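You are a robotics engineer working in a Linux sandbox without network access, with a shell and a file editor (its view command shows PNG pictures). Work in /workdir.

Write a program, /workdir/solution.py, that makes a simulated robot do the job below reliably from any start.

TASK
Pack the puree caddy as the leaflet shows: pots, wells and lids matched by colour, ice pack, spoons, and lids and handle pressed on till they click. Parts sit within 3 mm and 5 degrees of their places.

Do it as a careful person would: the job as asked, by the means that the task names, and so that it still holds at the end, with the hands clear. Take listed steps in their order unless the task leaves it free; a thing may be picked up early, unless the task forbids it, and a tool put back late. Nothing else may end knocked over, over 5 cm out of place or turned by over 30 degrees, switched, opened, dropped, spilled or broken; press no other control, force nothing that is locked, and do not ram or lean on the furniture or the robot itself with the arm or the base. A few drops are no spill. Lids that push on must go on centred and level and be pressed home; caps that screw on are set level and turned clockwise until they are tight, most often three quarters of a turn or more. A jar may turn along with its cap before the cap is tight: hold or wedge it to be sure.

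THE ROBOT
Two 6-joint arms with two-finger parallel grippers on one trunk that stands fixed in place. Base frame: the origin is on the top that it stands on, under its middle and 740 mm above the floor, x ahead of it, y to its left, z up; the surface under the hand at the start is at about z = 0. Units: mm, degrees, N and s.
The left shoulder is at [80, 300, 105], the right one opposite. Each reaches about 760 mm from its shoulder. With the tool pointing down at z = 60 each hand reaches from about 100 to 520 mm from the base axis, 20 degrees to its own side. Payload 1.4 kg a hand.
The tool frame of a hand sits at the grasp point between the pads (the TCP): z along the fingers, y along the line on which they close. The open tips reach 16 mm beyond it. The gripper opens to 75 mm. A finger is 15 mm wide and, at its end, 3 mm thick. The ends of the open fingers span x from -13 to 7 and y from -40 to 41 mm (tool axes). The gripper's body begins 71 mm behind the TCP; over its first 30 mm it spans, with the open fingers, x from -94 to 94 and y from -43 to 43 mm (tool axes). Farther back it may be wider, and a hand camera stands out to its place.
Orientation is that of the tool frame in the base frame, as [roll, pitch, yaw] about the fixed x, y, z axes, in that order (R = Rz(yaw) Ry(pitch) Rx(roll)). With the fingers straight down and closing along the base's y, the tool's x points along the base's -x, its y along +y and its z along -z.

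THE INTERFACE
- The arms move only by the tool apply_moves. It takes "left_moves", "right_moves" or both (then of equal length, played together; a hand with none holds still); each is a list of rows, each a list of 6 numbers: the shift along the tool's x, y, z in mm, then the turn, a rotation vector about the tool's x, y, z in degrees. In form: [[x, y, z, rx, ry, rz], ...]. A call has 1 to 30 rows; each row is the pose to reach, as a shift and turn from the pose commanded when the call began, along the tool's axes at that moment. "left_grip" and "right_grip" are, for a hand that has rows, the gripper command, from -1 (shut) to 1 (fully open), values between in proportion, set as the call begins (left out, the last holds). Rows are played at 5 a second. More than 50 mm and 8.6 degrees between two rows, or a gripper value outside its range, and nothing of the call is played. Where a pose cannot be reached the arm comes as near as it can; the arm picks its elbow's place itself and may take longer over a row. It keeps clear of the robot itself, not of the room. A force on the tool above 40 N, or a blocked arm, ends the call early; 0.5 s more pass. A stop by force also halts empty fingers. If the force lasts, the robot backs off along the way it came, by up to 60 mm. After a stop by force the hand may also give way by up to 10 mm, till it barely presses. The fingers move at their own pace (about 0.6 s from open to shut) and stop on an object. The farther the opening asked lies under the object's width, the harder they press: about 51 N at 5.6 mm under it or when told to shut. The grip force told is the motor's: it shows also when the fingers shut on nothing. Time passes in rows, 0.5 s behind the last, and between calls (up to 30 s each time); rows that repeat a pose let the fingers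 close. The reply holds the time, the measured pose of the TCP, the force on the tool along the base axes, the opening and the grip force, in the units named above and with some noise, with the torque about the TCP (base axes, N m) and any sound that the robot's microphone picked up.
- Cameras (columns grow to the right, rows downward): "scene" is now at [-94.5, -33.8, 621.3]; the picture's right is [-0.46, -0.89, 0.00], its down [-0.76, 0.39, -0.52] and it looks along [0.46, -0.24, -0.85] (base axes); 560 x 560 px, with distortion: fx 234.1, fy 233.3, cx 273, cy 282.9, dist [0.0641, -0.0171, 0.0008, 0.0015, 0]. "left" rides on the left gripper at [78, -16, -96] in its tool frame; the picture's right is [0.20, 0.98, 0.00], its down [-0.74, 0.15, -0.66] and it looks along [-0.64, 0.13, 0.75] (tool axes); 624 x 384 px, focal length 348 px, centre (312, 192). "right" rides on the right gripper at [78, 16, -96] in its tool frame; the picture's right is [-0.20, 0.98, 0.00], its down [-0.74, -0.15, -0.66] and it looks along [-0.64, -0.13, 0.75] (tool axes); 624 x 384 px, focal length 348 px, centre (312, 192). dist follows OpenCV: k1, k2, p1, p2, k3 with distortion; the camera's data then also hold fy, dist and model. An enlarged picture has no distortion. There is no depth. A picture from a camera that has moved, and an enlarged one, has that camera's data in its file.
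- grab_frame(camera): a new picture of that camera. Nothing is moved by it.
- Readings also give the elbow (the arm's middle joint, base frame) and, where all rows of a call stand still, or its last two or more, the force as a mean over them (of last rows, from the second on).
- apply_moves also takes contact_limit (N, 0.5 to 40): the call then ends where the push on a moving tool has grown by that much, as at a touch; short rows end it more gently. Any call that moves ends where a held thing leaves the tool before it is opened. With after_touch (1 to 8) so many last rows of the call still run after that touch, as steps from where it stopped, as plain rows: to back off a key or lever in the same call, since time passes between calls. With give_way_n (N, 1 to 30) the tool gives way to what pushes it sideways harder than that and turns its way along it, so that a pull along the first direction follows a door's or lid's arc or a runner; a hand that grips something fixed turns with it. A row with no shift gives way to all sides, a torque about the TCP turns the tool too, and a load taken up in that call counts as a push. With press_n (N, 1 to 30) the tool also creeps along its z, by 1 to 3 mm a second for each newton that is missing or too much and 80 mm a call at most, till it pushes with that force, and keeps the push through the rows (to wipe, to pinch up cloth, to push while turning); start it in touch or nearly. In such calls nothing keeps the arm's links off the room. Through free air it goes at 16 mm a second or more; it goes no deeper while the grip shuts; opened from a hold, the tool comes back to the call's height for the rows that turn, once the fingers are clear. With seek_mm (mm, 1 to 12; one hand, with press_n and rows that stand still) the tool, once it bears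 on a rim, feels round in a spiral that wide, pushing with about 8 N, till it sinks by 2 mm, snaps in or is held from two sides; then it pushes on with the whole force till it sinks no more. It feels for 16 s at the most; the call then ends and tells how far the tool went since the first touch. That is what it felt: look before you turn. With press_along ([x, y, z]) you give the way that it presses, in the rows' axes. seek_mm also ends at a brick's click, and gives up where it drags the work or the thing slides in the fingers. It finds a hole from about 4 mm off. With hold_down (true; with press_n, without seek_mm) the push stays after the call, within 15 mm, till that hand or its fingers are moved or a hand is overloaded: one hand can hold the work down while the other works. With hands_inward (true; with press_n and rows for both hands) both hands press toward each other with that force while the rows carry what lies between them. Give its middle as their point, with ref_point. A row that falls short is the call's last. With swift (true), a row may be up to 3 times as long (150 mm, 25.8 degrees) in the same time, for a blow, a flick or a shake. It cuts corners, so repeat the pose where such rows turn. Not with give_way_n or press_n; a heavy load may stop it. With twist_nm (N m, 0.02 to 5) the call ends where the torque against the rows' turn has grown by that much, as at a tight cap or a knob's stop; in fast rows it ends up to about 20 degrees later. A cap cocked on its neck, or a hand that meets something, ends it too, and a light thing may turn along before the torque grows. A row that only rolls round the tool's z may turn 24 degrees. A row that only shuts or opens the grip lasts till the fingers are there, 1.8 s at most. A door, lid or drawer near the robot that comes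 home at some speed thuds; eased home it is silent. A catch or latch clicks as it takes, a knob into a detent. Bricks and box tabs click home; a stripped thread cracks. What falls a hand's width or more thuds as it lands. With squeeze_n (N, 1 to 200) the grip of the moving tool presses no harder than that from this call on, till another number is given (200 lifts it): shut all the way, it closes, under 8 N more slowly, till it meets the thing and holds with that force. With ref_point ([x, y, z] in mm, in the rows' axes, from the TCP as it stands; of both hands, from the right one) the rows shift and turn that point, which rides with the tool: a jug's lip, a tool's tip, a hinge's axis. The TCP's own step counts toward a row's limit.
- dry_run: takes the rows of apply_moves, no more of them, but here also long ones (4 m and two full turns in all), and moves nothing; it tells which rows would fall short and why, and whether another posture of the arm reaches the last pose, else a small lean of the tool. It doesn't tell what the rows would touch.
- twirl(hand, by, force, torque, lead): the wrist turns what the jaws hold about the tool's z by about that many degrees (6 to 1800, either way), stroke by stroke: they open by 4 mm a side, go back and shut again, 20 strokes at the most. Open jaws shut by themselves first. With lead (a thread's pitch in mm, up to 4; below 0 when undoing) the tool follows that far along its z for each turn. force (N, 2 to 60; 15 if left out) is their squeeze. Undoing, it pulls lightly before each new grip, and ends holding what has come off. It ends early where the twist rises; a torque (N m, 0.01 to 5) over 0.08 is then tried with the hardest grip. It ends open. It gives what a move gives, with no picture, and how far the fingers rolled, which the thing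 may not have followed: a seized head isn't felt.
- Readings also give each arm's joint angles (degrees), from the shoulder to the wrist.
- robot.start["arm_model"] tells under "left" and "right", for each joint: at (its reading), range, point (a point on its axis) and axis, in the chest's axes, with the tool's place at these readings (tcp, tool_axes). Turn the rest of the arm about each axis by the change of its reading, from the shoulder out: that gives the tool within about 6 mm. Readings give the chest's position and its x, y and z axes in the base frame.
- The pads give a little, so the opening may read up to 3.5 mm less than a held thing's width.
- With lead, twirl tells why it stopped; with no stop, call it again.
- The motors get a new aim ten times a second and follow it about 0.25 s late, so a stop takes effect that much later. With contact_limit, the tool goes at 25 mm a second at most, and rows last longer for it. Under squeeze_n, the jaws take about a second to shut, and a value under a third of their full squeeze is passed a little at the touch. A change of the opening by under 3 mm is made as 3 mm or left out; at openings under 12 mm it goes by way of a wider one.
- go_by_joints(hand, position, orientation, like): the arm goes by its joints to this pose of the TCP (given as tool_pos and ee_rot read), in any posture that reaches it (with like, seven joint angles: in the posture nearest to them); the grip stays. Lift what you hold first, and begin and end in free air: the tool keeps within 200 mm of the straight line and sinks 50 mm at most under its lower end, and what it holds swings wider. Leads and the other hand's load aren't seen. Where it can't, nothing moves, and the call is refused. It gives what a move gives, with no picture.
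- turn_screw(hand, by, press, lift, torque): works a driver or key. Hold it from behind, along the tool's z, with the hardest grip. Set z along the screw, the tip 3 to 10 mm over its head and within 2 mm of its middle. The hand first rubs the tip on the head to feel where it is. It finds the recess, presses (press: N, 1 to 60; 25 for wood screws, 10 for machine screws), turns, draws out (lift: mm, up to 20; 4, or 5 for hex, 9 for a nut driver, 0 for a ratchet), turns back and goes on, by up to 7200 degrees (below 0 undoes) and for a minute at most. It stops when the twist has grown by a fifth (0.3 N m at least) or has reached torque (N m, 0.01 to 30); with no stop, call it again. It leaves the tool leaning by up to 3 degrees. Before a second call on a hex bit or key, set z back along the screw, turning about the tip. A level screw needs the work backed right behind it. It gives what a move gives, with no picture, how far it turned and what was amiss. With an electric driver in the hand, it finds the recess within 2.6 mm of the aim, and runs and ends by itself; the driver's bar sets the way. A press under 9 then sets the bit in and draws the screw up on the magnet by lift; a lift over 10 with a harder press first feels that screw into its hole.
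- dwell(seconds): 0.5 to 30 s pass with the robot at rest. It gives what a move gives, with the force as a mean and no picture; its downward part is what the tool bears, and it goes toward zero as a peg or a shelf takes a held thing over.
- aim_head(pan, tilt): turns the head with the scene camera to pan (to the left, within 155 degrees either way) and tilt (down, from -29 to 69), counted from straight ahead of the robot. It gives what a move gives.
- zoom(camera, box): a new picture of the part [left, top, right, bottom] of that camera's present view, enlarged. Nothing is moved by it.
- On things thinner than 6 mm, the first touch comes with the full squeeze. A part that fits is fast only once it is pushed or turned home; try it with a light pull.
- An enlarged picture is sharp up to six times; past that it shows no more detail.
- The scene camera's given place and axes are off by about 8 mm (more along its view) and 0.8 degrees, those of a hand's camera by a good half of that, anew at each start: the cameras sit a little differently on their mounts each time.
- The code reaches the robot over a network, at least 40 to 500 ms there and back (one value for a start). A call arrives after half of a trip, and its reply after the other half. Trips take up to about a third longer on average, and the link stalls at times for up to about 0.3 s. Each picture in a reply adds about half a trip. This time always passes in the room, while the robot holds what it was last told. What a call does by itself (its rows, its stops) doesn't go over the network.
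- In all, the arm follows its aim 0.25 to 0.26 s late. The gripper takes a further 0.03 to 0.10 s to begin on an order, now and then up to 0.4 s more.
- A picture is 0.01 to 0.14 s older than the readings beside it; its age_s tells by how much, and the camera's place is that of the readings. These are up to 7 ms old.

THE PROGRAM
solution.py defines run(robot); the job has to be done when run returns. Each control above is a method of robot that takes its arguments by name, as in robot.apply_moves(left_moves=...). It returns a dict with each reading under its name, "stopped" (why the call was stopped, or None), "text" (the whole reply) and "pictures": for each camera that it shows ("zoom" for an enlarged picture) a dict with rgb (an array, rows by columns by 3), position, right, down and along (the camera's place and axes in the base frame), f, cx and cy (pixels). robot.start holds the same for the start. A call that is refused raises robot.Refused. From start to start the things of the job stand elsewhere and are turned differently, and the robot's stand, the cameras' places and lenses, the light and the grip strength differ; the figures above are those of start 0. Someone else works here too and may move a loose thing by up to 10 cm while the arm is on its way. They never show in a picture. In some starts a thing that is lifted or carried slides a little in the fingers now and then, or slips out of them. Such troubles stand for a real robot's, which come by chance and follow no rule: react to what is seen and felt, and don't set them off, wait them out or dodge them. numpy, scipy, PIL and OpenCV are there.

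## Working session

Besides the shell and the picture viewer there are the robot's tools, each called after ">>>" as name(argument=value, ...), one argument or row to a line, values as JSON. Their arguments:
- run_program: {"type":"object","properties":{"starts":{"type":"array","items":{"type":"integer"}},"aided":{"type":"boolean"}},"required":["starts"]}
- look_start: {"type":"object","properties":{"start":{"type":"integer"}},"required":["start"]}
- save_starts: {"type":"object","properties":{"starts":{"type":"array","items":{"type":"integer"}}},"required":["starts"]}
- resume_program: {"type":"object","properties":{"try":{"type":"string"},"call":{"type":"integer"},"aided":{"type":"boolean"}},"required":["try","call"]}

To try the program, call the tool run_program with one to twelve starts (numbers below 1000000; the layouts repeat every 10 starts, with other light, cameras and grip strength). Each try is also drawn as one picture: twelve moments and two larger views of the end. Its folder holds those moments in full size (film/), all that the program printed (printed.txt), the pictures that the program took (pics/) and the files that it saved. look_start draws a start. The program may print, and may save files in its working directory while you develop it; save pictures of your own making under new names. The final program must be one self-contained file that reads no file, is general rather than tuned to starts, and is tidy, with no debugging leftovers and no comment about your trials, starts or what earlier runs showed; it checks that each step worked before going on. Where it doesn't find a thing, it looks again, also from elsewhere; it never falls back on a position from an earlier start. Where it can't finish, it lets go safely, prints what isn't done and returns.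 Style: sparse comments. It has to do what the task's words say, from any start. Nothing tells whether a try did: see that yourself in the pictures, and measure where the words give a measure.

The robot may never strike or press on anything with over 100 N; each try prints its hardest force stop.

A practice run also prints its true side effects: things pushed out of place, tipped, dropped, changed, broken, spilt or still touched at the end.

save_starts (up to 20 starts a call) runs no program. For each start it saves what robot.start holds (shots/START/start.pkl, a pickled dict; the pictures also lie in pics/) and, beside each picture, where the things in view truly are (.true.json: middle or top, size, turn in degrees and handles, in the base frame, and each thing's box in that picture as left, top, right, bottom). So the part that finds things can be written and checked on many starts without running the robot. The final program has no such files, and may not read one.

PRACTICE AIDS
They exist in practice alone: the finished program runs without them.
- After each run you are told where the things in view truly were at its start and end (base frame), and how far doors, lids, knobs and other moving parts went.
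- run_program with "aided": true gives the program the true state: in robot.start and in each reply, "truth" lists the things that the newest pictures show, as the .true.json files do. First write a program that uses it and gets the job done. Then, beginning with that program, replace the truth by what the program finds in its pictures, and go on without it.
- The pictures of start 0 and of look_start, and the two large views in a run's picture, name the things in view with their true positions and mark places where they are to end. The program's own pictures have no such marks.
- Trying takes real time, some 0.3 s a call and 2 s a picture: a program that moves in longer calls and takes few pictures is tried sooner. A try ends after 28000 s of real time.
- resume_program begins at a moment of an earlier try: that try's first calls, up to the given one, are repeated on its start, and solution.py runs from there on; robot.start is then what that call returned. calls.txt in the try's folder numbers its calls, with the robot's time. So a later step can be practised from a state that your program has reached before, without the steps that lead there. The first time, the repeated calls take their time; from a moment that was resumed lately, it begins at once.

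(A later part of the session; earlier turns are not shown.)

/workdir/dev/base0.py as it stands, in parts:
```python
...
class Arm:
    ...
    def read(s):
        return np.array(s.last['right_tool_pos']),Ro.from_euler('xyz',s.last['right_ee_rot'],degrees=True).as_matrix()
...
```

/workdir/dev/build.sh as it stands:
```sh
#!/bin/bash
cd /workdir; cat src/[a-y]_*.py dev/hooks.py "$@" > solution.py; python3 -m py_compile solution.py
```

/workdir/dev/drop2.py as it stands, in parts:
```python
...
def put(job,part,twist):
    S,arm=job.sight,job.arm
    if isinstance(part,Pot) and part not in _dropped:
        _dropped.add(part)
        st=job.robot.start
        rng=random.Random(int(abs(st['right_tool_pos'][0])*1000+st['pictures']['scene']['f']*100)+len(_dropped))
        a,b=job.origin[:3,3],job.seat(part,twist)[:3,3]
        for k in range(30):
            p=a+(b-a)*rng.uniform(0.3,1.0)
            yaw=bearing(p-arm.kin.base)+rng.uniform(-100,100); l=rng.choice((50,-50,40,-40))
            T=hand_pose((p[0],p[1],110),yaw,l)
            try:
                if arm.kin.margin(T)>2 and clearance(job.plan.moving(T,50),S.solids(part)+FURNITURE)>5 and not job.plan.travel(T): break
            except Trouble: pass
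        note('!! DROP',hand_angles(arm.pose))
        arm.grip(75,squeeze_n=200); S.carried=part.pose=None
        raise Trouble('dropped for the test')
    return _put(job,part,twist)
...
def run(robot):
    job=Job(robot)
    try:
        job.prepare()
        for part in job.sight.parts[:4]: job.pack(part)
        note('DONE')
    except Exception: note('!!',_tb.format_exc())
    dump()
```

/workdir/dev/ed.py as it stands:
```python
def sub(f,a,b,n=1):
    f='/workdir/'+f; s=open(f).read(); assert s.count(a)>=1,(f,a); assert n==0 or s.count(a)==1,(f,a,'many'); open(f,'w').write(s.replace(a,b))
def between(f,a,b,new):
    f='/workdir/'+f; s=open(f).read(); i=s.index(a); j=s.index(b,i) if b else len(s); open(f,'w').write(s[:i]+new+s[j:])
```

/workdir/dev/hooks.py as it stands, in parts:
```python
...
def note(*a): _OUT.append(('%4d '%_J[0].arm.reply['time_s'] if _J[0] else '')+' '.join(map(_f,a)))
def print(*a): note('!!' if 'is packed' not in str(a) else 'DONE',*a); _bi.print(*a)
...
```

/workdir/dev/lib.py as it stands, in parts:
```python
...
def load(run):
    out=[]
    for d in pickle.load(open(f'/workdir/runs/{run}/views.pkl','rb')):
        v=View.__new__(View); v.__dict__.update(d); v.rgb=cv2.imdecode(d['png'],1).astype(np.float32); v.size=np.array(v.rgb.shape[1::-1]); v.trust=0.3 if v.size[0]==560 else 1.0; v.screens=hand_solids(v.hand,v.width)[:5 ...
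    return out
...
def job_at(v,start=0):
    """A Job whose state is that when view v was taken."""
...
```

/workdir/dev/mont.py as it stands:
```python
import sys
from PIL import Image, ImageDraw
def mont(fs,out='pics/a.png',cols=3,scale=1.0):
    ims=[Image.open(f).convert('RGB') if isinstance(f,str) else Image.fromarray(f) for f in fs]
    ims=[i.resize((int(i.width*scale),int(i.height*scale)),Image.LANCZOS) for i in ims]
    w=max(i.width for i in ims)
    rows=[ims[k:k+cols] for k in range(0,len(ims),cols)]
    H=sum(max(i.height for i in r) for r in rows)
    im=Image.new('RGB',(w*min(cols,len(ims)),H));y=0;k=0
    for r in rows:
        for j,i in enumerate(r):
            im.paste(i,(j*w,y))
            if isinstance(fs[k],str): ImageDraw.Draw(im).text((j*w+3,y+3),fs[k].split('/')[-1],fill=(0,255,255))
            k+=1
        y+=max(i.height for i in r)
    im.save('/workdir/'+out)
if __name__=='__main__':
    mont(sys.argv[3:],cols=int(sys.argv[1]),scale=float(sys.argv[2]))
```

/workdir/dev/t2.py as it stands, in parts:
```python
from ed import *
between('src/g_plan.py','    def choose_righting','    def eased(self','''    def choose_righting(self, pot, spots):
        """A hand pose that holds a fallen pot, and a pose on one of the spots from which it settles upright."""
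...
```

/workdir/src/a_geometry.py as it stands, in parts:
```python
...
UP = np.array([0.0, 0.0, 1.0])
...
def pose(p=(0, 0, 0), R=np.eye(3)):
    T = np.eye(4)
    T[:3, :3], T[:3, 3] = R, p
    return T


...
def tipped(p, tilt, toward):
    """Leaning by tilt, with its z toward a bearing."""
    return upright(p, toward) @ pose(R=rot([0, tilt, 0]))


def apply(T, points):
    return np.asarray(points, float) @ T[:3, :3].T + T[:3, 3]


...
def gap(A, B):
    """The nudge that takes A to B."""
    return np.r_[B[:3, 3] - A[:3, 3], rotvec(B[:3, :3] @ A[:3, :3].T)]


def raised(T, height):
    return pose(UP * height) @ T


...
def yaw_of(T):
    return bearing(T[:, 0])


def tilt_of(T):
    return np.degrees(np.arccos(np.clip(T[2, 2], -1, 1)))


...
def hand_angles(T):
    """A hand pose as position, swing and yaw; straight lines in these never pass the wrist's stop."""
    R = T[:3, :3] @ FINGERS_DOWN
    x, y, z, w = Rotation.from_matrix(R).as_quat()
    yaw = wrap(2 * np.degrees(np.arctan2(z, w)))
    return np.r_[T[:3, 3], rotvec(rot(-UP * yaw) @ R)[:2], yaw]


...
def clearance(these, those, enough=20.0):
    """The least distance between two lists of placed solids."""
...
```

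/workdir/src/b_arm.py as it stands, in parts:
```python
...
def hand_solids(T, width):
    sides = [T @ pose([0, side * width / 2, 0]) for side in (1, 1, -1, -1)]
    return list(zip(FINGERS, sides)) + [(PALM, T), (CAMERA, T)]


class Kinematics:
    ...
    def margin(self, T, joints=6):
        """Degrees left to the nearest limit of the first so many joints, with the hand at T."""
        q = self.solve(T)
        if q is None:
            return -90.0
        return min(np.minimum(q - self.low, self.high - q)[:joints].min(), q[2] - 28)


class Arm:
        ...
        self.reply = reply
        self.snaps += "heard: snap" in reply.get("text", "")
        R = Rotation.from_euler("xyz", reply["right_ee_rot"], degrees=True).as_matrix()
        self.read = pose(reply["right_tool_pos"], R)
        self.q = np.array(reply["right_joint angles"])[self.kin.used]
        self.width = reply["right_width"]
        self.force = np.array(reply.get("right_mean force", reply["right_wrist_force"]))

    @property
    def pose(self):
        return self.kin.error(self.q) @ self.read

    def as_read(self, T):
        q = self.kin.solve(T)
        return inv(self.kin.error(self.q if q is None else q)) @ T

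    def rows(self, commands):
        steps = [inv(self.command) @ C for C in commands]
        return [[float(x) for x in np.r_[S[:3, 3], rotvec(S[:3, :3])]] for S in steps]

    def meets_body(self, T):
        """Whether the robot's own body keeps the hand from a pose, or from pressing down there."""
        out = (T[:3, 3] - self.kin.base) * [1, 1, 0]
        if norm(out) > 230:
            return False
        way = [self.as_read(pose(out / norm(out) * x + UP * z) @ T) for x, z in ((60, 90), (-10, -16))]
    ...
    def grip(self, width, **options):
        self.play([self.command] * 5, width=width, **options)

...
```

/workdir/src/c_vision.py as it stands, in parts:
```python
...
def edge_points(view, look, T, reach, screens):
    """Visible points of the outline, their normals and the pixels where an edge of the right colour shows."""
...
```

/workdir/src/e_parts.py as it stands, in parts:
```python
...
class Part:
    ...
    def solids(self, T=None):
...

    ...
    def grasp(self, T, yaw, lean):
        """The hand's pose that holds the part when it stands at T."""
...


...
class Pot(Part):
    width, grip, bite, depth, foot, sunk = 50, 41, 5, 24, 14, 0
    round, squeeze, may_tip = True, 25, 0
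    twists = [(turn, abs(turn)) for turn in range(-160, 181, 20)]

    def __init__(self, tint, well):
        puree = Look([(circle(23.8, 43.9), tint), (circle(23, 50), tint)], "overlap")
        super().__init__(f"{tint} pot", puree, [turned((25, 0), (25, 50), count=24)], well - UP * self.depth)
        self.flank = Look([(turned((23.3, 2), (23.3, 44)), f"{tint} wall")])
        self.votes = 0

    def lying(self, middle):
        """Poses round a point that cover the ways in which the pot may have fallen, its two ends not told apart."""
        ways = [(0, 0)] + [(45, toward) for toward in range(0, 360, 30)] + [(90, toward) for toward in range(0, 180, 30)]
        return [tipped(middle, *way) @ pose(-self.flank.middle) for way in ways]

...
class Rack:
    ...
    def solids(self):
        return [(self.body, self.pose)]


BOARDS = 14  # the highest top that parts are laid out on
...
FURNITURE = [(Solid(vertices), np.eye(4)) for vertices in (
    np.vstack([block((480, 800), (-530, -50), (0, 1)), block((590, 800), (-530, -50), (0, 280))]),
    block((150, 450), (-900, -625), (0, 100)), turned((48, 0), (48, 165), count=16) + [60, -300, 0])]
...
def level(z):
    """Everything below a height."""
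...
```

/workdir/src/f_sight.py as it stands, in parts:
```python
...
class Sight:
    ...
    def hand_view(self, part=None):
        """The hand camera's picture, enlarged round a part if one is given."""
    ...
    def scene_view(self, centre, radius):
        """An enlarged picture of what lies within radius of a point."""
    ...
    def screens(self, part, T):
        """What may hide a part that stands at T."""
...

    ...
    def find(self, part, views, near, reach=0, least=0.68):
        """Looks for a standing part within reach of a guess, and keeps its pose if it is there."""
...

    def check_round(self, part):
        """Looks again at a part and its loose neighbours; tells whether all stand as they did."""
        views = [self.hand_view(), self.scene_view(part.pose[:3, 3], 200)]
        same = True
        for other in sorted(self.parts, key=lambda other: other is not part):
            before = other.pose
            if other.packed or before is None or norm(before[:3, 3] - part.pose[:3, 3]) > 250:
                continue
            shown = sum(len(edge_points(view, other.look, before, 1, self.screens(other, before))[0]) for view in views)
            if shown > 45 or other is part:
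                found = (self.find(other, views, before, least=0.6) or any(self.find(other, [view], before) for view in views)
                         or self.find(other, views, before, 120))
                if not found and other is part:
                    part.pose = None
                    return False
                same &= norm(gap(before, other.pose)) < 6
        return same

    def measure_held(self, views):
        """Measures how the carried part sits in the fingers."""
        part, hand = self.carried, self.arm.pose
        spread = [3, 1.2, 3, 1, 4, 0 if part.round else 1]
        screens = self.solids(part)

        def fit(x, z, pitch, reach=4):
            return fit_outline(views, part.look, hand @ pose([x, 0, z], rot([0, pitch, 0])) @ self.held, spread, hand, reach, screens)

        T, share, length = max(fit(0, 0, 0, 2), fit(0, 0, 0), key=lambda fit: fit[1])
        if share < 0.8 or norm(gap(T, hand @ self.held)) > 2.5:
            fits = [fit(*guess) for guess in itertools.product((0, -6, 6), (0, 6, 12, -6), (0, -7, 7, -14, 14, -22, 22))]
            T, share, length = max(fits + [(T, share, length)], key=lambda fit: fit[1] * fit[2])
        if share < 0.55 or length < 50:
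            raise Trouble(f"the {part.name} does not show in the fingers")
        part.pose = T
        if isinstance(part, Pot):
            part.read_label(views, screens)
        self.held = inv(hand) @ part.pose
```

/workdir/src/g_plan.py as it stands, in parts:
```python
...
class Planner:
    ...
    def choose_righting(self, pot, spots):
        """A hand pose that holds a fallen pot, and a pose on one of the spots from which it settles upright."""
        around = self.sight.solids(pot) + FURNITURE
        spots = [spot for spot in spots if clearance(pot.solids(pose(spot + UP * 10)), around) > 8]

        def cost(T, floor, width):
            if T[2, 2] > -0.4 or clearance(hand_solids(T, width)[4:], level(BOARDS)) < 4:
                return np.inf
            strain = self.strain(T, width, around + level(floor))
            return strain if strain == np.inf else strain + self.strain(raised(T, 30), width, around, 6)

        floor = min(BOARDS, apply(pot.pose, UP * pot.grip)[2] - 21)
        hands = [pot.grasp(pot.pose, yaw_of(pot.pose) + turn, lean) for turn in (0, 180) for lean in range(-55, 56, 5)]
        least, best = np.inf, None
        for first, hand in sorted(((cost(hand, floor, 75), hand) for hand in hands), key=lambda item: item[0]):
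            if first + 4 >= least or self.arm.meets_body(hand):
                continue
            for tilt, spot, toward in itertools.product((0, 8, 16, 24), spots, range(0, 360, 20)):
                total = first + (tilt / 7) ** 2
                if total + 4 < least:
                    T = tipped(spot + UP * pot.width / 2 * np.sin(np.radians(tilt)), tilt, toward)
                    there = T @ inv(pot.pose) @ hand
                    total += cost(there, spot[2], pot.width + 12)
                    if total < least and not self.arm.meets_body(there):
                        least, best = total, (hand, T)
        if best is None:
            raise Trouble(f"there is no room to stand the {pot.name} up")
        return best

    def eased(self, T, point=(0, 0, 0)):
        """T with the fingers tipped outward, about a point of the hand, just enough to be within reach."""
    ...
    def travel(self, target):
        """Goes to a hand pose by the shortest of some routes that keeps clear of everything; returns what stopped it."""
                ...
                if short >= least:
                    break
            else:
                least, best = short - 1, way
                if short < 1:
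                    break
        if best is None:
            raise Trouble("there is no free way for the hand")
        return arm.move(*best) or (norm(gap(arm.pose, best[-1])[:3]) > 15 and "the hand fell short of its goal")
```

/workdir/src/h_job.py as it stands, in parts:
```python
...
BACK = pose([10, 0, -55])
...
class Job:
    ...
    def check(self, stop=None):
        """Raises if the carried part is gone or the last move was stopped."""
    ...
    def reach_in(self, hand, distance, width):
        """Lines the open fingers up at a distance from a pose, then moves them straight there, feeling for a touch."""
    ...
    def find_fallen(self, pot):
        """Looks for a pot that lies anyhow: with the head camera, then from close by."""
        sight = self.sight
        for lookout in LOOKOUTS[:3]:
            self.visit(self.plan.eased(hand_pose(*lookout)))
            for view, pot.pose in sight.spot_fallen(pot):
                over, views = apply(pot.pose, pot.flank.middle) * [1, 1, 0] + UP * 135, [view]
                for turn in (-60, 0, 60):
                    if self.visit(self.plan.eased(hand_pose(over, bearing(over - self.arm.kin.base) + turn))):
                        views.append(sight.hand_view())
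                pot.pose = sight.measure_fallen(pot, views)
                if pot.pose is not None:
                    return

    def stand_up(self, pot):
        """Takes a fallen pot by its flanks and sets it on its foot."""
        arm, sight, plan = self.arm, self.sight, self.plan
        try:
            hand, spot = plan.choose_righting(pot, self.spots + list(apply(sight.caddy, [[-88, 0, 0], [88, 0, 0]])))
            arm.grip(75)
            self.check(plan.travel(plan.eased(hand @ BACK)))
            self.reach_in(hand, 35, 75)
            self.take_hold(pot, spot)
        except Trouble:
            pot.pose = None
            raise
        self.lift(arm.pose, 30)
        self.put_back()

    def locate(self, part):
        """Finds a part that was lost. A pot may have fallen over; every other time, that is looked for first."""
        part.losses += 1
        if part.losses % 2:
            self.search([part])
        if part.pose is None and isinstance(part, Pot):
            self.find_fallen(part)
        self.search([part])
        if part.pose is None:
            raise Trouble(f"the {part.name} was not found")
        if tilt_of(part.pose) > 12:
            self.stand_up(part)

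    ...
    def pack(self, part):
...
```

```bash
cd /workdir/dev && cat > t.py <<'EOF'
from lib import *
for run,name,st,mid,tilt,tow,spots in (('033_start5','carrot pot',5,[338.8,-92.8,32.2],65,142,[[319.4,66.5,13.8]]),('033_start1','pea pot',1,[293,-167.4,54.4],90,-112,[[340,56,13.5],[257.6,-42.4,14]])):
    vs=load(run); j=job_at(vs[-1],st); j.arm.meets_body=lambda T:False
    pot=j.P[name]; pot.pose=tipped(mid,tilt,tow)@pose(-pot.flank.middle)
    around=j.sight.solids(pot)+FURNITURE
    floor = min(BOARDS, apply(pot.pose, UP * pot.grip)[2] - 21)
    print(run,{p.name:p.pose[:3,3].round() for p in j.sight.parts[:4]},j.sight.caddy[:3,3])
    for turn in (0,180):
        for lean in range(-50,51,10):
            T=pot.grasp(pot.pose,yaw_of(pot.pose)+turn,lean)
            print(turn,lean,hand_angles(T).round(),'room75 %.1f room62 %.1f floor %.1f margin %.1f up %.1f'%(clearance(hand_solids(T,75),around),clearance(hand_solids(T,62),around),clearance(hand_solids(T,75),level(floor)),j.arm.kin.margin(T),j.arm.kin.margin(raised(T,30))), 'rel %.0f'%np.degrees(np.arccos(-T[:3,2]@pot.pose[:3,2])))
EOF
python3 t.py
```

```text
033_start5 {'carrot pot': array([ 355., -106.,   22.]), 'pea pot': array([240., -34.,  14.]), 'plum pot': array([325., -30.,  13.]), 'banana pot': array([235.,  62.,  14.])} [ 275.7  -236.86   30.  ]
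0 -50 [324. -82.  45.  -0.  50. 142.] room75 0.0 room62 0.0 floor 0.0 margin 31.1 up 25.2 rel 15
0 -40 [325. -82.  46.   0.  40. 142.] room75 0.0 room62 0.0 floor 7.7 margin 33.3 up 27.1 rel 25
0 -30 [326. -83.  46.  -0.  30. 142.] room75 0.0 room62 0.0 floor 11.8 margin 33.9 up 27.6 rel 35
0 -20 [327. -83.  46.  -0.  20. 142.] room75 0.0 room62 0.0 floor 12.4 margin 32.5 up 26.9 rel 45
0 -10 [328. -84.  45.  -0.  10. 142.] room75 0.0 room62 0.0 floor 13.4 margin 27.7 up 25.3 rel 55
0 0 [328. -85.  45.   0.   0. 142.] room75 0.0 room62 0.0 floor 14.8 margin 22.7 up 22.7 rel 65
0 10 [329. -85.  44.   0. -10. 142.] room75 0.0 room62 0.0 floor 13.4 margin 17.5 up 17.4 rel 75
0 20 [330. -86.  43.   0. -20. 142.] room75 0.0 room62 0.0 floor 12.4 margin 11.7 up 11.7 rel 85
0 30 [330. -86.  43.   0. -30. 142.] room75 0.0 room62 0.0 floor 11.8 margin 5.2 up 5.1 rel 95
0 40 [330. -86.  42.  -0. -40. 142.] room75 0.0 room62 0.0 floor 11.6 margin -2.5 up -2.5 rel 105
0 50 [330. -86.  41.   0. -50. 142.] room75 0.0 room62 0.0 floor 4.5 margin -11.5 up -11.5 rel 115
180 -50 [327. -84.  45.  -0.  50. -38.] room75 0.0 room62 0.0 floor 0.0 margin 0.6 up -4.5 rel 115
180 -40 [327. -83.  46.  -0.  40. -38.] room75 0.0 room62 0.0 floor 7.7 margin 8.4 up 2.8 rel 105
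180 -30 [326. -83.  46.  -0.  30. -38.] room75 0.0 room62 0.0 floor 11.8 margin 14.8 up 8.9 rel 95
180 -20 [325. -82.  46.  -0.  20. -38.] room75 0.0 room62 0.0 floor 12.4 margin 20.2 up 14.0 rel 85
180 -10 [324. -81.  45.  -0.  10. -38.] room75 0.0 room62 0.0 floor 13.4 margin 24.5 up 18.2 rel 75
180 0 [324. -81.  45.   0.   0. -38.] room75 0.0 room62 0.0 floor 14.8 margin 28.0 up 21.5 rel 65
180 10 [323. -80.  44.   0. -10. -38.] room75 0.0 room62 0.0 floor 13.4 margin 30.6 up 24.0 rel 55
180 20 [322. -80.  43.   0. -20. -38.] room75 0.0 room62 0.0 floor 12.4 margin 32.2 up 25.7 rel 45
180 30 [322. -80.  43.   0. -30. -38.] room75 0.0 room62 0.0 floor 11.8 margin 32.4 up 26.4 rel 35
180 40 [322. -79.  42.   0. -40. -38.] room75 0.0 room62 0.0 floor 11.6 margin 26.8 up 25.9 rel 25
180 50 [321. -79.  41.   0. -50. -38.] room75 0.0 room62 0.0 floor 4.5 margin 19.9 up 20.1 rel 15
033_start1 {'carrot pot': array([ 339., -204.,    6.]), 'pea pot': array([ 302., -146.,   54.]), 'plum pot': array([342., -32.,  13.]), 'banana pot': array([253.,  53.,  14.])} [ 286.02 -240.19   30.  ]
0 -50 [ 286. -186.   60.   -0.   50. -112.] room75 0.0 room62 0.0 floor 5.0 margin 9.6 up 9.6 rel 40
0 -40 [ 286. -185.   60.    0.   40. -112.] room75 0.0 room62 0.0 floor 20.0 margin 5.9 up 5.9 rel 50
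0 -30 [ 286. -184.   60.   -0.   30. -112.] room75 0.0 room62 0.0 floor 20.0 margin 1.3 up 1.3 rel 60
0 -20 [ 287. -183.   60.    0.   20. -112.] room75 0.0 room62 0.0 floor 20.0 margin -3.7 up -3.7 rel 70
0 -10 [ 287. -182.   60.    0.   10. -112.] room75 0.0 room62 0.0 floor 20.0 margin -9.1 up -9.1 rel 80
0 0 [ 287. -181.   59.    0.    0. -112.] room75 0.0 room62 0.0 floor 20.0 margin -14.6 up -14.6 rel 90
0 10 [ 288. -181.   59.   -0.  -10. -112.] room75 0.0 room62 0.0 floor 20.0 margin -20.2 up -20.2 rel 100
0 20 [ 288. -180.   58.   -0.  -20. -112.] room75 0.0 room62 0.0 floor 20.0 margin -25.9 up -25.9 rel 110
0 30 [ 288. -179.   57.    0.  -30. -112.] room75 0.0 room62 0.0 floor 20.0 margin -31.5 up -31.5 rel 120
0 40 [ 288. -179.   56.   -0.  -40. -112.] room75 0.0 room62 0.0 floor 20.0 margin -37.0 up -37.0 rel 130
0 50 [ 288. -179.   55.    0.  -50. -112.] room75 0.0 room62 0.0 floor 19.1 margin -42.4 up -42.4 rel 140
180 -50 [ 287. -182.   60.    0.   50.   68.] room75 0.0 room62 0.0 floor 5.0 margin -14.1 up -19.3 rel 140
180 -40 [ 287. -183.   60.    0.   40.   68.] room75 0.0 room62 0.0 floor 20.0 margin -6.1 up -11.8 rel 130
180 -30 [ 286. -184.   60.   -0.   30.   68.] room75 0.0 room62 0.0 floor 20.0 margin 2.0 up -4.1 rel 120
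180 -20 [ 286. -185.   60.   -0.   20.   68.] room75 0.0 room62 0.0 floor 20.0 margin 10.0 up 3.6 rel 110
180 -10 [ 285. -186.   60.   -0.   10.   68.] room75 0.0 room62 0.0 floor 20.0 margin 17.8 up 11.1 rel 100
180 0 [ 285. -187.   59.    0.    0.   68.] room75 0.0 room62 0.0 floor 20.0 margin 25.3 up 18.5 rel 90
180 10 [ 285. -188.   59.    0.  -10.   68.] room75 0.0 room62 0.0 floor 20.0 margin 32.6 up 25.5 rel 80
180 20 [ 285. -188.   58.    0.  -20.   68.] room75 0.0 room62 0.0 floor 20.0 margin 39.5 up 32.2 rel 70
180 30 [ 284. -189.   57.    0.  -30.   68.] room75 0.0 room62 0.0 floor 20.0 margin 40.9 up 38.6 rel 60
180 40 [ 284. -189.   56.   -0.  -40.   68.] room75 0.0 room62 0.0 floor 20.0 margin 34.5 up 40.4 rel 50
180 50 [ 284. -189.   55.   -0.  -50.   68.] room75 0.0 room62 0.0 floor 19.1 margin 28.3 up 34.1 rel 40
```

View /workdir/runs/033_start5/film.png

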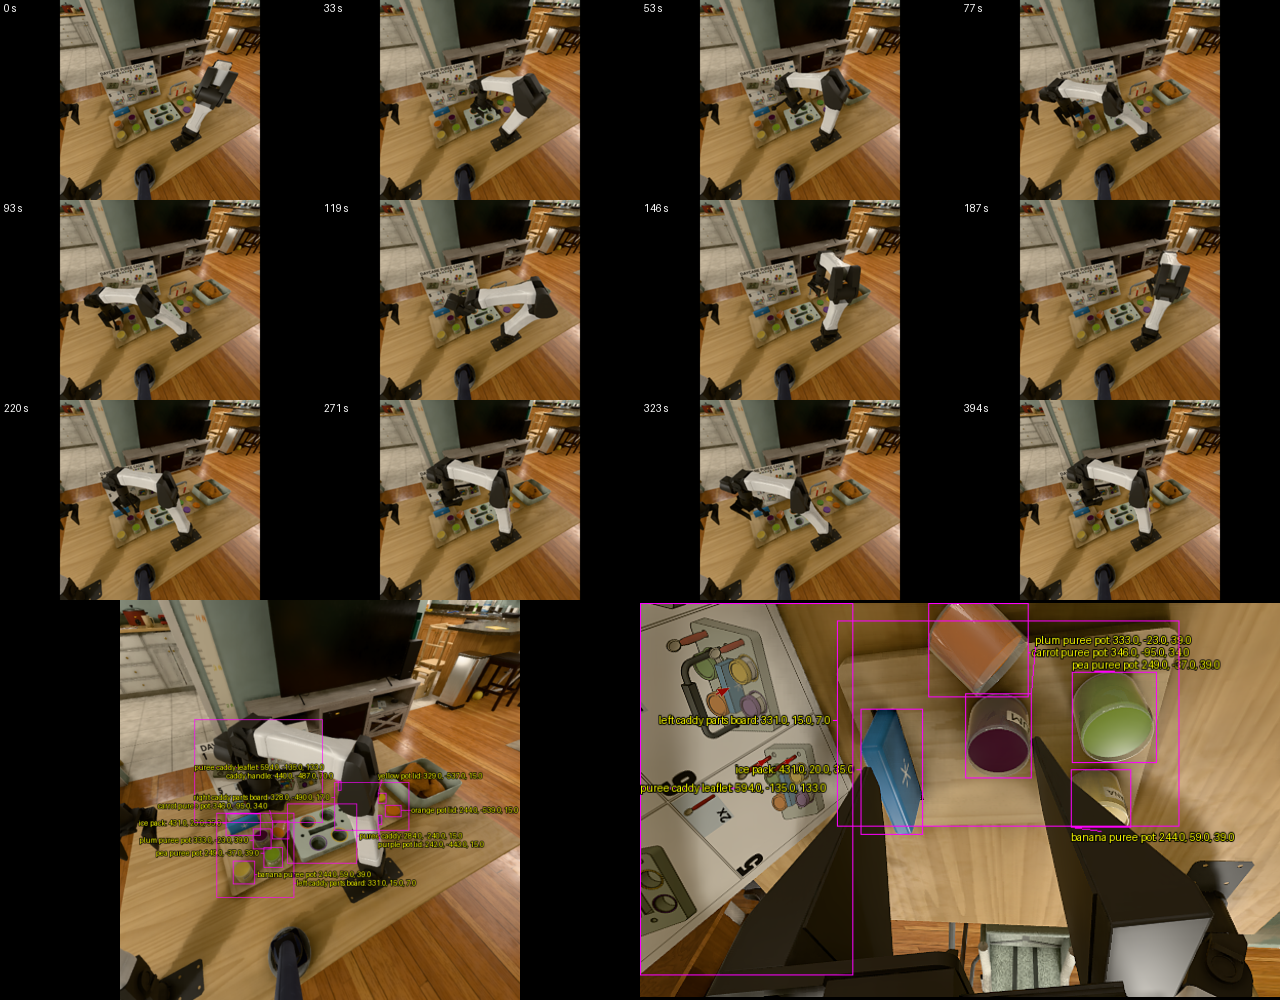

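```bash
cd /workdir/dev && cat > /tmp/e3.py <<'EOF'
from ed import *
between('src/f_sight.py','    def check_round(self, part):','    def measure_held','''    def find_again(self, part, views):
        """Looks for a standing part where it was, then nearby."""
        return (self.find(part, views, part.pose, least=0.6) or any(self.find(part, [view], part.pose) for view in views)
                or self.find(part, views, part.pose, 120))

    def check_neighbours(self, part, views):
        """Looks again at the loose parts round a part; tells whether they stand as they did."""
        same = True
        for other in self.parts:
            before = other.pose
            if other is part or other.packed or before is None or norm(before[:3, 3] - part.pose[:3, 3]) > 250:
                continue
            if sum(len(edge_points(view, other.look, before, 1, self.screens(other, before))[0]) for view in views) > 45:
                self.find_again(other, views)
                same &= norm(gap(before, other.pose)) < 6
        return same

    def check_round(self, part):
        """Looks again at a part and its neighbours; tells whether all stand as they did."""
        before, views = part.pose, [self.hand_view(), self.scene_view(part.pose[:3, 3], 200)]
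        if not self.find_again(part, views):
            part.pose = None
            return False
        return self.check_neighbours(part, views) and norm(gap(before, part.pose)) < 6

''')
sub('src/h_job.py','''                if pot.pose is not None:
                    return
''','''                if pot.pose is not None:
                    sight.check_neighbours(pot, views)
                    return
''')
sub('src/e_parts.py','''    round, squeeze, may_tip = True, 25, 0
''','''    round, squeeze = True, 25
''')
sub('src/e_parts.py','''    def lying(self, middle):
''','''    @property
    def fallen(self):
        return tilt_of(self.pose) > 12

    @property
    def may_tip(self):
        return 40 if self.fallen else 0

    def lying(self, middle):
''')
sub('src/h_job.py','''        if tilt_of(part.pose) > 12:
''','''        if isinstance(part, Pot) and part.fallen:
''')
sub('src/g_plan.py','''norm(gap(arm.pose, best[-1])[:3]) > 15 and''','''norm(gap(arm.pose, best[-1])) > 18 and''')
sub('src/g_plan.py','''        hands = [pot.grasp(pot.pose, yaw_of(pot.pose) + turn, lean) for turn in (0, 180) for lean in range(-55, 56, 5)]
        least, best = np.inf, None
        for first, hand in sorted(((cost(hand, floor, 75), hand) for hand in hands), key=lambda item: item[0]):
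''','''        hands = [(down / 10, pot.grasp(pot.pose @ pose(-UP * down), yaw_of(pot.pose) + turn, lean))
                 for down, turn, lean in itertools.product((0, 9, 18), (0, 180), range(-55, 56, 5))]
        least, best = np.inf, None
        for first, hand in sorted(((extra + cost(hand, floor, 75), hand) for extra, hand in hands), key=lambda item: item[0]):
''')
sub('src/g_plan.py','''                    total += cost(there, spot[2], pot.width + 12)
''','''                    total += cost(there, spot[2], pot.width + 12) + ((hand_angles(there) - hand_angles(hand))[5] / 90) ** 2
''')
EOF
PYTHONPATH=. python3 /tmp/e3.py; cat > t.py <<'EOF'
from lib import *
import time
for run,name,st,mid,tilt,tow,spots in (('033_start5','carrot pot',5,[338.8,-92.8,32.2],65,142,[[319.4,66.5,13.8]]),('033_start1','pea pot',1,[293,-167.4,54.4],90,-112,[[340,56,13.5],[257.6,-42.4,14]]),('033_start6','carrot pot',6,[373.6,-96.5,35.2],45,-72,[[343,72,13.5]])):
    vs=load(run); j=job_at(vs[-1],st); j.arm.meets_body=lambda T:False
    pot=j.P[name]; pot.pose=tipped(mid,tilt,tow)@pose(-pot.flank.middle)
    j.sight.check_neighbours(pot,vs[-3:])
    print(run,{p.name:p.pose[:3,3].round() for p in j.sight.parts[:4]},j.sight.caddy[:3,3])
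    t=time.time()
    try:
        h,T=j.plan.choose_righting(pot,list(np.array(spots))+list(apply(j.sight.caddy, [[-88, 0, 0], [88, 0, 0]])))
        print(hand_angles(h),T[:3,3],tilt_of(T),hand_angles(T@inv(pot.pose)@h),time.time()-t)
    except Trouble as e: print(e,time.time()-t)
EOF
python3 t.py
```

```text
033_start5 {'carrot pot': array([ 355., -106.,   22.]), 'pea pot': array([240., -34.,  14.]), 'plum pot': array([324., -19.,  13.]), 'banana pot': array([235.,  62.,  14.])} [ 275.7  -236.86   30.  ]
there is no room to stand the carrot pot up 0.06732678413391113
033_start1 {'carrot pot': array([ 340., -203.,    5.]), 'pea pot': array([ 302., -146.,   54.]), 'plum pot': array([342., -29.,  13.]), 'banana pot': array([253.,  53.,  14.])} [ 286.02 -240.19   30.  ]
there is no room to stand the pea pot up 0.06655597686767578
033_start6 {'carrot pot': array([369., -81.,  19.]), 'pea pot': array([252., -18.,  14.]), 'plum pot': array([336., -22.,  13.]), 'banana pot': array([257.,  78.,  14.])} [ 297.76 -242.16   30.  ]
[ 378.18 -110.59   53.37    0.     10.    108.  ] [ 297.4  -154.16   33.48] 7.999999999999981 [ 301.25 -155.56   79.68   -0.     47.    160.  ] 0.343430757522583
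```

```bash
cd /workdir/dev && cat > /tmp/e4.py <<'EOF'
from ed import *
between('src/g_plan.py','        def cost(T, floor, width):','        floor = min(BOARDS','''        def cost(T, floor):
            if T[2, 2] > -0.4 or clearance(hand_solids(T, 0)[4:], level(BOARDS)) < 4:
                return np.inf
            strain = self.strain(T, pot.width + 14, around + level(floor))
            return strain if strain == np.inf else strain + self.strain(raised(T, 30), pot.width, around, 6)

''')
sub('src/g_plan.py','cost(hand, floor, 75)','cost(hand, floor)')
sub('src/g_plan.py','cost(there, spot[2], pot.width + 12)','cost(there, spot[2])')
sub('src/h_job.py','''            arm.grip(75)
            self.check(plan.travel(plan.eased(hand @ BACK)))
            self.reach_in(hand, 35, 75)
''','''            self.check(plan.travel(plan.eased(hand @ BACK)))
            self.reach_in(hand, 35, pot.width + 14)
''')
EOF
PYTHONPATH=. python3 /tmp/e4.py; python3 t.py
```

```text
033_start5 {'carrot pot': array([ 355., -106.,   22.]), 'pea pot': array([240., -34.,  14.]), 'plum pot': array([324., -19.,  13.]), 'banana pot': array([235.,  62.,  14.])} [ 275.7  -236.86   30.  ]
[323.25 -80.65  44.53   0.    -5.   -38.  ] [ 279.6  -148.95   33.48] 7.999999999999981 [ 277.8  -145.82   79.52    0.     52.    -60.  ] 0.21996641159057617
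033_start1 {'carrot pot': array([ 340., -203.,    5.]), 'pea pot': array([ 302., -146.,   54.]), 'plum pot': array([342., -29.,  13.]), 'banana pot': array([253.,  53.,  14.])} [ 286.02 -240.19   30.  ]
there is no room to stand the pea pot up 0.06674480438232422
033_start6 {'carrot pot': array([369., -81.,  19.]), 'pea pot': array([252., -18.,  14.]), 'plum pot': array([336., -22.,  13.]), 'banana pot': array([257.,  78.,  14.])} [ 297.76 -242.16   30.  ]
[ 376.35 -104.97   52.33    0.    -10.    -72.  ] [343.   72.   13.5] 0.0 [337.53  70.01  54.91  -0.   -55.    20.  ] 0.2948944568634033
```

```bash
cd /workdir/dev && sed -i 's/rng.uniform(0.3,1.0)/rng.uniform(0.15,1.0)/; s/rng.choice((50,-50,40,-40))/rng.choice((50,-50,40,-40,25,-25,0))/' drop2.py && sed -i "s/    try:\n        job.prepare()//" drop2.py && python3 - <<'EOF'
s=open('drop2.py').read()
s=s.replace("for part in job.sight.parts[:4]: job.pack(part)","""for part in job.sight.parts[:4]:
            try: job.pack(part)
            except Trouble as e: note('!! FAILED',e); break""")
open('drop2.py','w').write(s)
EOF
./build.sh dev/drop2.py && echo ok
```

```text
ok
```

>>> run_program(
  starts=[5,6,0,2,8],
)

```text
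start 5: the program ran to its end; ended at 383 s after 267 calls; force stops 0; side effects: none; picture: runs/034_start5/film.png
truly, at the start (base frame, mm): puree caddy middle [284.0, -240.0, 15.0], turned -93.0 degrees; carrot puree pot middle [329.0, 63.0, 39.0], turned -112.0 degrees; pea puree pot middle [249.0, -37.0, 39.0], turned -92.0 degrees; plum puree pot middle [333.0, -33.0, 39.0], turned -72.0 degrees; banana puree pot middle [244.0, 59.0, 39.0], turned -52.0 degrees; ice pack middle [431.0, 20.0, 35.0], turned -87.0 degrees; feeding spoon middle [397.0, -448.0, 71.0], turned -89.0 degrees; feeding spoon middle [398.0, -528.0, 71.0], turned -89.0 degrees; orange pot lid middle [244.0, -539.0, 15.0], turned -89.0 degrees; green pot lid middle [327.0, -442.0, 15.0], turned -89.0 degrees; purple pot lid middle [242.0, -443.0, 15.0], turned -89.0 degrees; yellow pot lid middle [329.0, -537.0, 15.0], turned -89.0 degrees; caddy handle middle [440.0, -487.0, 70.0], turned -89.0 degrees; right caddy parts board middle [328.0, -490.0, 17.0], turned -89.0 degrees; small laundry bin middle [305.0, -735.0, 38.0], turned -90.0 degrees; orange t-shirt middle [317.0, -742.0, 33.0], its own corners (two of the hem, then the upper outer ends) [[262.0, -773.0, 6.0], [273.0, -707.0, 6.0], [298.0, -658.0, 8.0], [345.0, -766.0, 5.0]], the middle of its top edge [317.0, -680.0, 31.0], 21% lying open
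truly, at the end (base frame, mm): puree caddy middle [284.0, -240.0, 15.0], turned -93.0 degrees; carrot puree pot middle [379.0, -56.0, 39.0], turned -38.0 degrees; pea puree pot middle [249.0, -37.0, 39.0], turned -92.0 degrees; plum puree pot middle [333.0, -30.0, 39.0], turned -72.0 degrees; banana puree pot middle [244.0, 59.0, 39.0], turned -52.0 degrees; ice pack middle [431.0, 20.0, 35.0], turned -87.0 degrees; feeding spoon middle [397.0, -448.0, 71.0], turned -89.0 degrees; feeding spoon middle [398.0, -528.0, 71.0], turned -89.0 degrees; orange pot lid middle [244.0, -539.0, 15.0], turned -89.0 degrees; green pot lid middle [327.0, -442.0, 15.0], turned -89.0 degrees; purple pot lid middle [242.0, -443.0, 15.0], turned -89.0 degrees; yellow pot lid middle [329.0, -537.0, 15.0], turned -89.0 degrees; caddy handle middle [440.0, -487.0, 70.0], turned -89.0 degrees; left caddy parts board middle [331.0, 15.0, 7.0], turned -87.0 degrees; puree caddy leaflet middle [594.0, -135.0, 133.0], turned -90.0 degrees
Trying again: the carrot pot is not between the fingers.
Trying again: dropped for the test.
Trying again: there is no room to stand the carrot pot up.
Trying again: there is no room to stand the carrot pot up.
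Trying again: there is no room to stand the carrot pot up.
Trying again: there is no room to stand the carrot pot up.
Trying again: there is no room to stand the carrot pot up.

start 6: the program ran to its end; ended at 1573 s after 1401 calls; force stops 0; side effects: plum pot is still touched; picture: runs/034_start6/film.png
truly, at the start (base frame, mm): puree caddy middle [293.0, -243.0, 15.0], turned -90.0 degrees; carrot puree pot middle [338.0, 72.0, 39.0], turned -119.0 degrees; pea puree pot middle [247.0, -18.0, 39.0], turned -99.0 degrees; plum puree pot middle [332.0, -24.0, 39.0], turned -79.0 degrees; banana puree pot middle [254.0, 78.0, 39.0], turned -59.0 degrees; ice pack middle [435.0, 17.0, 35.0], turned -94.0 degrees; feeding spoon middle [393.0, -440.0, 71.0], turned -89.0 degrees; feeding spoon middle [394.0, -520.0, 71.0], turned -89.0 degrees; orange pot lid middle [239.0, -529.0, 15.0], turned -89.0 degrees; green pot lid middle [323.0, -432.0, 15.0], turned -89.0 degrees; purple pot lid middle [238.0, -433.0, 15.0], turned -89.0 degrees; yellow pot lid middle [324.0, -528.0, 15.0], turned -89.0 degrees; caddy handle middle [435.0, -479.0, 70.0], turned -89.0 degrees; right caddy parts board middle [323.0, -480.0, 17.0], turned -89.0 degrees; small laundry bin middle [305.0, -735.0, 38.0], turned -90.0 degrees; orange t-shirt middle [317.0, -742.0, 33.0], its own corners (two of the hem, then the upper outer ends) [[262.0, -773.0, 6.0], [273.0, -707.0, 6.0], [298.0, -658.0, 8.0], [345.0, -766.0, 5.0]], the middle of its top edge [317.0, -680.0, 31.0], 21% lying open
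truly, at the end (base frame, mm): puree caddy middle [292.0, -243.0, 15.0], turned -90.0 degrees; carrot puree pot middle [342.0, -202.0, 31.0], turned -89.0 degrees; pea puree pot middle [343.0, -284.0, 31.0], turned -89.0 degrees; plum puree pot middle [238.0, -197.0, 64.0], turned -92.0 degrees; banana puree pot middle [254.0, 78.0, 39.0], turned -59.0 degrees; ice pack middle [435.0, 17.0, 35.0], turned -94.0 degrees; feeding spoon middle [393.0, -440.0, 71.0], turned -89.0 degrees; feeding spoon middle [394.0, -520.0, 71.0], turned -89.0 degrees; green pot lid middle [323.0, -432.0, 15.0], turned -89.0 degrees; purple pot lid middle [238.0, -433.0, 15.0], turned -89.0 degrees; yellow pot lid middle [324.0, -528.0, 15.0], turned -89.0 degrees; caddy handle middle [435.0, -479.0, 70.0], turned -89.0 degrees; left caddy parts board middle [335.0, 24.0, 7.0], turned -94.0 degrees; right caddy parts board middle [323.0, -480.0, 17.0], turned -89.0 degrees; puree caddy leaflet middle [598.0, -338.0, 133.0], turned -95.0 degrees
Trying again: dropped for the test.
Trying again: the carrot pot was not found.
Trying again: dropped for the test.
Trying again: dropped for the test.
Trying again: the plum pot would not go home.
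Trying again: the plum pot would not go home.
Trying again: the plum pot would not go home.
Trying again: the plum pot would not go home.
Trying again: the plum pot would not go home.
Trying again: the plum pot would not go home.

start 0: the program ran to its end; ended at 377 s after 250 calls; force stops 0; side effects: pea pot is still touched; picture: runs/034_start0/film.png
truly, at the start (base frame, mm): puree caddy middle [284.0, -241.0, 15.0], turned -91.0 degrees; carrot puree pot middle [318.0, 69.0, 39.0], turned -112.0 degrees; pea puree pot middle [238.0, -32.0, 39.0], turned -92.0 degrees; plum puree pot middle [323.0, -27.0, 39.0], turned -72.0 degrees; banana puree pot middle [233.0, 64.0, 39.0], turned -52.0 degrees; ice pack middle [420.0, 26.0, 35.0], turned -87.0 degrees; feeding spoon middle [395.0, -440.0, 71.0], turned -90.0 degrees; feeding spoon middle [395.0, -520.0, 71.0], turned -90.0 degrees; orange pot lid middle [240.0, -528.0, 15.0], turned -90.0 degrees; green pot lid middle [325.0, -432.0, 15.0], turned -90.0 degrees; purple pot lid middle [240.0, -432.0, 15.0], turned -90.0 degrees; yellow pot lid middle [325.0, -528.0, 15.0], turned -90.0 degrees; caddy handle middle [437.0, -480.0, 70.0], turned -90.0 degrees; right caddy parts board middle [325.0, -480.0, 17.0], turned -90.0 degrees; small laundry bin middle [305.0, -735.0, 38.0], turned -90.0 degrees; orange t-shirt middle [317.0, -742.0, 33.0], its own corners (two of the hem, then the upper outer ends) [[262.0, -773.0, 6.0], [273.0, -707.0, 6.0], [298.0, -658.0, 8.0], [345.0, -766.0, 5.0]], the middle of its top edge [317.0, -680.0, 31.0], 21% lying open
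truly, at the end (base frame, mm): puree caddy middle [284.0, -241.0, 15.0], turned -91.0 degrees; carrot puree pot middle [334.0, -201.0, 31.0], turned 37.0 degrees; pea puree pot middle [260.0, -135.0, 90.0], turned 69.0 degrees; plum puree pot middle [323.0, -27.0, 39.0], turned -72.0 degrees; banana puree pot middle [233.0, 64.0, 39.0], turned -52.0 degrees; ice pack middle [420.0, 26.0, 35.0], turned -87.0 degrees; feeding spoon middle [395.0, -440.0, 71.0], turned -90.0 degrees; feeding spoon middle [395.0, -520.0, 71.0], turned -90.0 degrees; orange pot lid middle [240.0, -528.0, 15.0], turned -90.0 degrees; green pot lid middle [325.0, -432.0, 15.0], turned -90.0 degrees; purple pot lid middle [240.0, -432.0, 15.0], turned -90.0 degrees; yellow pot lid middle [325.0, -528.0, 15.0], turned -90.0 degrees; caddy handle middle [437.0, -480.0, 70.0], turned -90.0 degrees; left caddy parts board middle [321.0, 21.0, 7.0], turned -87.0 degrees; right caddy parts board middle [325.0, -480.0, 17.0], turned -90.0 degrees; puree caddy leaflet middle [586.0, -312.0, 133.0], turned -90.0 degrees
Trying again: dropped for the test.
Trying again: dropped for the test.
Trying again: there is no free way for the hand.
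Trying again: there is no free way for the hand.
Trying again: there is no free way for the hand.
Trying again: there is no free way for the hand.
Trying again: there is no free way for the hand.
Trying again: there is no free way for the hand.

start 2: the program ran to its end; ended at 527 s after 410 calls; force stops 0; side effects: none; picture: runs/034_start2/film.png
truly, at the start (base frame, mm): puree caddy middle [288.0, -231.0, 15.0], turned -93.0 degrees; carrot puree pot middle [324.0, 58.0, 39.0], turned -115.0 degrees; pea puree pot middle [239.0, -38.0, 39.0], turned -95.0 degrees; plum puree pot middle [324.0, -38.0, 39.0], turned -75.0 degrees; banana puree pot middle [239.0, 58.0, 39.0], turned -55.0 degrees; ice pack middle [424.0, 10.0, 35.0], turned -90.0 degrees; feeding spoon middle [399.0, -448.0, 71.0], turned -95.0 degrees; feeding spoon middle [392.0, -528.0, 71.0], turned -95.0 degrees; orange pot lid middle [237.0, -522.0, 15.0], turned -95.0 degrees; green pot lid middle [330.0, -434.0, 15.0], turned -95.0 degrees; purple pot lid middle [245.0, -427.0, 15.0], turned -95.0 degrees; yellow pot lid middle [321.0, -530.0, 15.0], turned -95.0 degrees; caddy handle middle [437.0, -492.0, 70.0], turned -95.0 degrees; right caddy parts board middle [326.0, -482.0, 17.0], turned -95.0 degrees; small laundry bin middle [305.0, -735.0, 38.0], turned -90.0 degrees; orange t-shirt middle [317.0, -742.0, 33.0], its own corners (two of the hem, then the upper outer ends) [[262.0, -773.0, 6.0], [273.0, -707.0, 6.0], [298.0, -658.0, 8.0], [345.0, -766.0, 5.0]], the middle of its top edge [317.0, -680.0, 31.0], 21% lying open
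truly, at the end (base frame, mm): puree caddy middle [288.0, -231.0, 15.0], turned -93.0 degrees; carrot puree pot middle [340.0, -192.0, 31.0], turned -94.0 degrees; pea puree pot middle [288.0, -197.0, 53.0], turned 1.0 degrees; plum puree pot middle [324.0, -38.0, 39.0], turned -75.0 degrees; banana puree pot middle [239.0, 58.0, 39.0], turned -55.0 degrees; ice pack middle [424.0, 10.0, 35.0], turned -90.0 degrees; feeding spoon middle [399.0, -448.0, 71.0], turned -95.0 degrees; feeding spoon middle [392.0, -528.0, 71.0], turned -95.0 degrees; green pot lid middle [330.0, -434.0, 15.0], turned -95.0 degrees; purple pot lid middle [245.0, -427.0, 15.0], turned -95.0 degrees; yellow pot lid middle [321.0, -530.0, 15.0], turned -95.0 degrees; caddy handle middle [437.0, -492.0, 70.0], turned -95.0 degrees; left caddy parts board middle [324.0, 10.0, 7.0], turned -90.0 degrees; puree caddy leaflet middle [582.0, -160.0, 133.0], turned -90.0 degrees; right caddy parts board middle [326.0, -482.0, 17.0], turned -95.0 degrees
Trying again: dropped for the test.
Trying again: dropped for the test.
Trying again: there is no room to stand the pea pot up.
Trying again: there is no room to stand the pea pot up.
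Trying again: there is no room to stand the pea pot up.
Trying again: there is no room to stand the pea pot up.
Trying again: there is no room to stand the pea pot up.
Trying again: there is no room to stand the pea pot up.

start 8: the program ran to its end; ended at 277 s after 252 calls; force stops 0; side effects: carrot pot is still touched; picture: runs/034_start8/film.png
truly, at the start (base frame, mm): puree caddy middle [288.0, -237.0, 15.0], turned -95.0 degrees; carrot puree pot middle [331.0, 65.0, 39.0], turned -121.0 degrees; pea puree pot middle [237.0, -22.0, 39.0], turned -101.0 degrees; plum puree pot middle [321.0, -31.0, 39.0], turned -81.0 degrees; banana puree pot middle [246.0, 73.0, 39.0], turned -61.0 degrees; ice pack middle [426.0, 7.0, 35.0], turned -96.0 degrees; feeding spoon middle [395.0, -440.0, 71.0], turned -90.0 degrees; feeding spoon middle [395.0, -520.0, 71.0], turned -90.0 degrees; orange pot lid middle [240.0, -528.0, 15.0], turned -90.0 degrees; green pot lid middle [325.0, -432.0, 15.0], turned -90.0 degrees; purple pot lid middle [240.0, -432.0, 15.0], turned -90.0 degrees; yellow pot lid middle [325.0, -528.0, 15.0], turned -90.0 degrees; caddy handle middle [437.0, -480.0, 70.0], turned -90.0 degrees; right caddy parts board middle [325.0, -480.0, 17.0], turned -90.0 degrees; small laundry bin middle [305.0, -735.0, 38.0], turned -90.0 degrees; orange t-shirt middle [317.0, -742.0, 33.0], its own corners (two of the hem, then the upper outer ends) [[262.0, -773.0, 6.0], [273.0, -707.0, 6.0], [298.0, -658.0, 8.0], [345.0, -766.0, 5.0]], the middle of its top edge [317.0, -680.0, 31.0], 21% lying open
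truly, at the end (base frame, mm): puree caddy middle [288.0, -237.0, 15.0], turned -95.0 degrees; carrot puree pot middle [311.0, 26.0, 53.0], turned -133.0 degrees; pea puree pot middle [237.0, -22.0, 39.0], turned -101.0 degrees; plum puree pot middle [321.0, -31.0, 39.0], turned -81.0 degrees; banana puree pot middle [246.0, 73.0, 39.0], turned -61.0 degrees; ice pack middle [425.0, 7.0, 35.0], turned -96.0 degrees; feeding spoon middle [395.0, -440.0, 71.0], turned -90.0 degrees; feeding spoon middle [395.0, -520.0, 71.0], turned -90.0 degrees; orange pot lid middle [240.0, -528.0, 15.0], turned -90.0 degrees; green pot lid middle [325.0, -432.0, 15.0], turned -90.0 degrees; purple pot lid middle [240.0, -432.0, 15.0], turned -90.0 degrees; yellow pot lid middle [325.0, -528.0, 15.0], turned -90.0 degrees; caddy handle middle [437.0, -480.0, 70.0], turned -90.0 degrees; left caddy parts board middle [326.0, 17.0, 7.0], turned -96.0 degrees; puree caddy leaflet middle [576.0, -329.0, 133.0], turned -88.0 degrees
Trying again: dropped for the test.
Trying again: there is no free way for the hand.
Trying again: there is no free way for the hand.
Trying again: there is no free way for the hand.
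Trying again: there is no free way for the hand.
Trying again: there is no free way for the hand.
Trying again: there is no free way for the hand.
```

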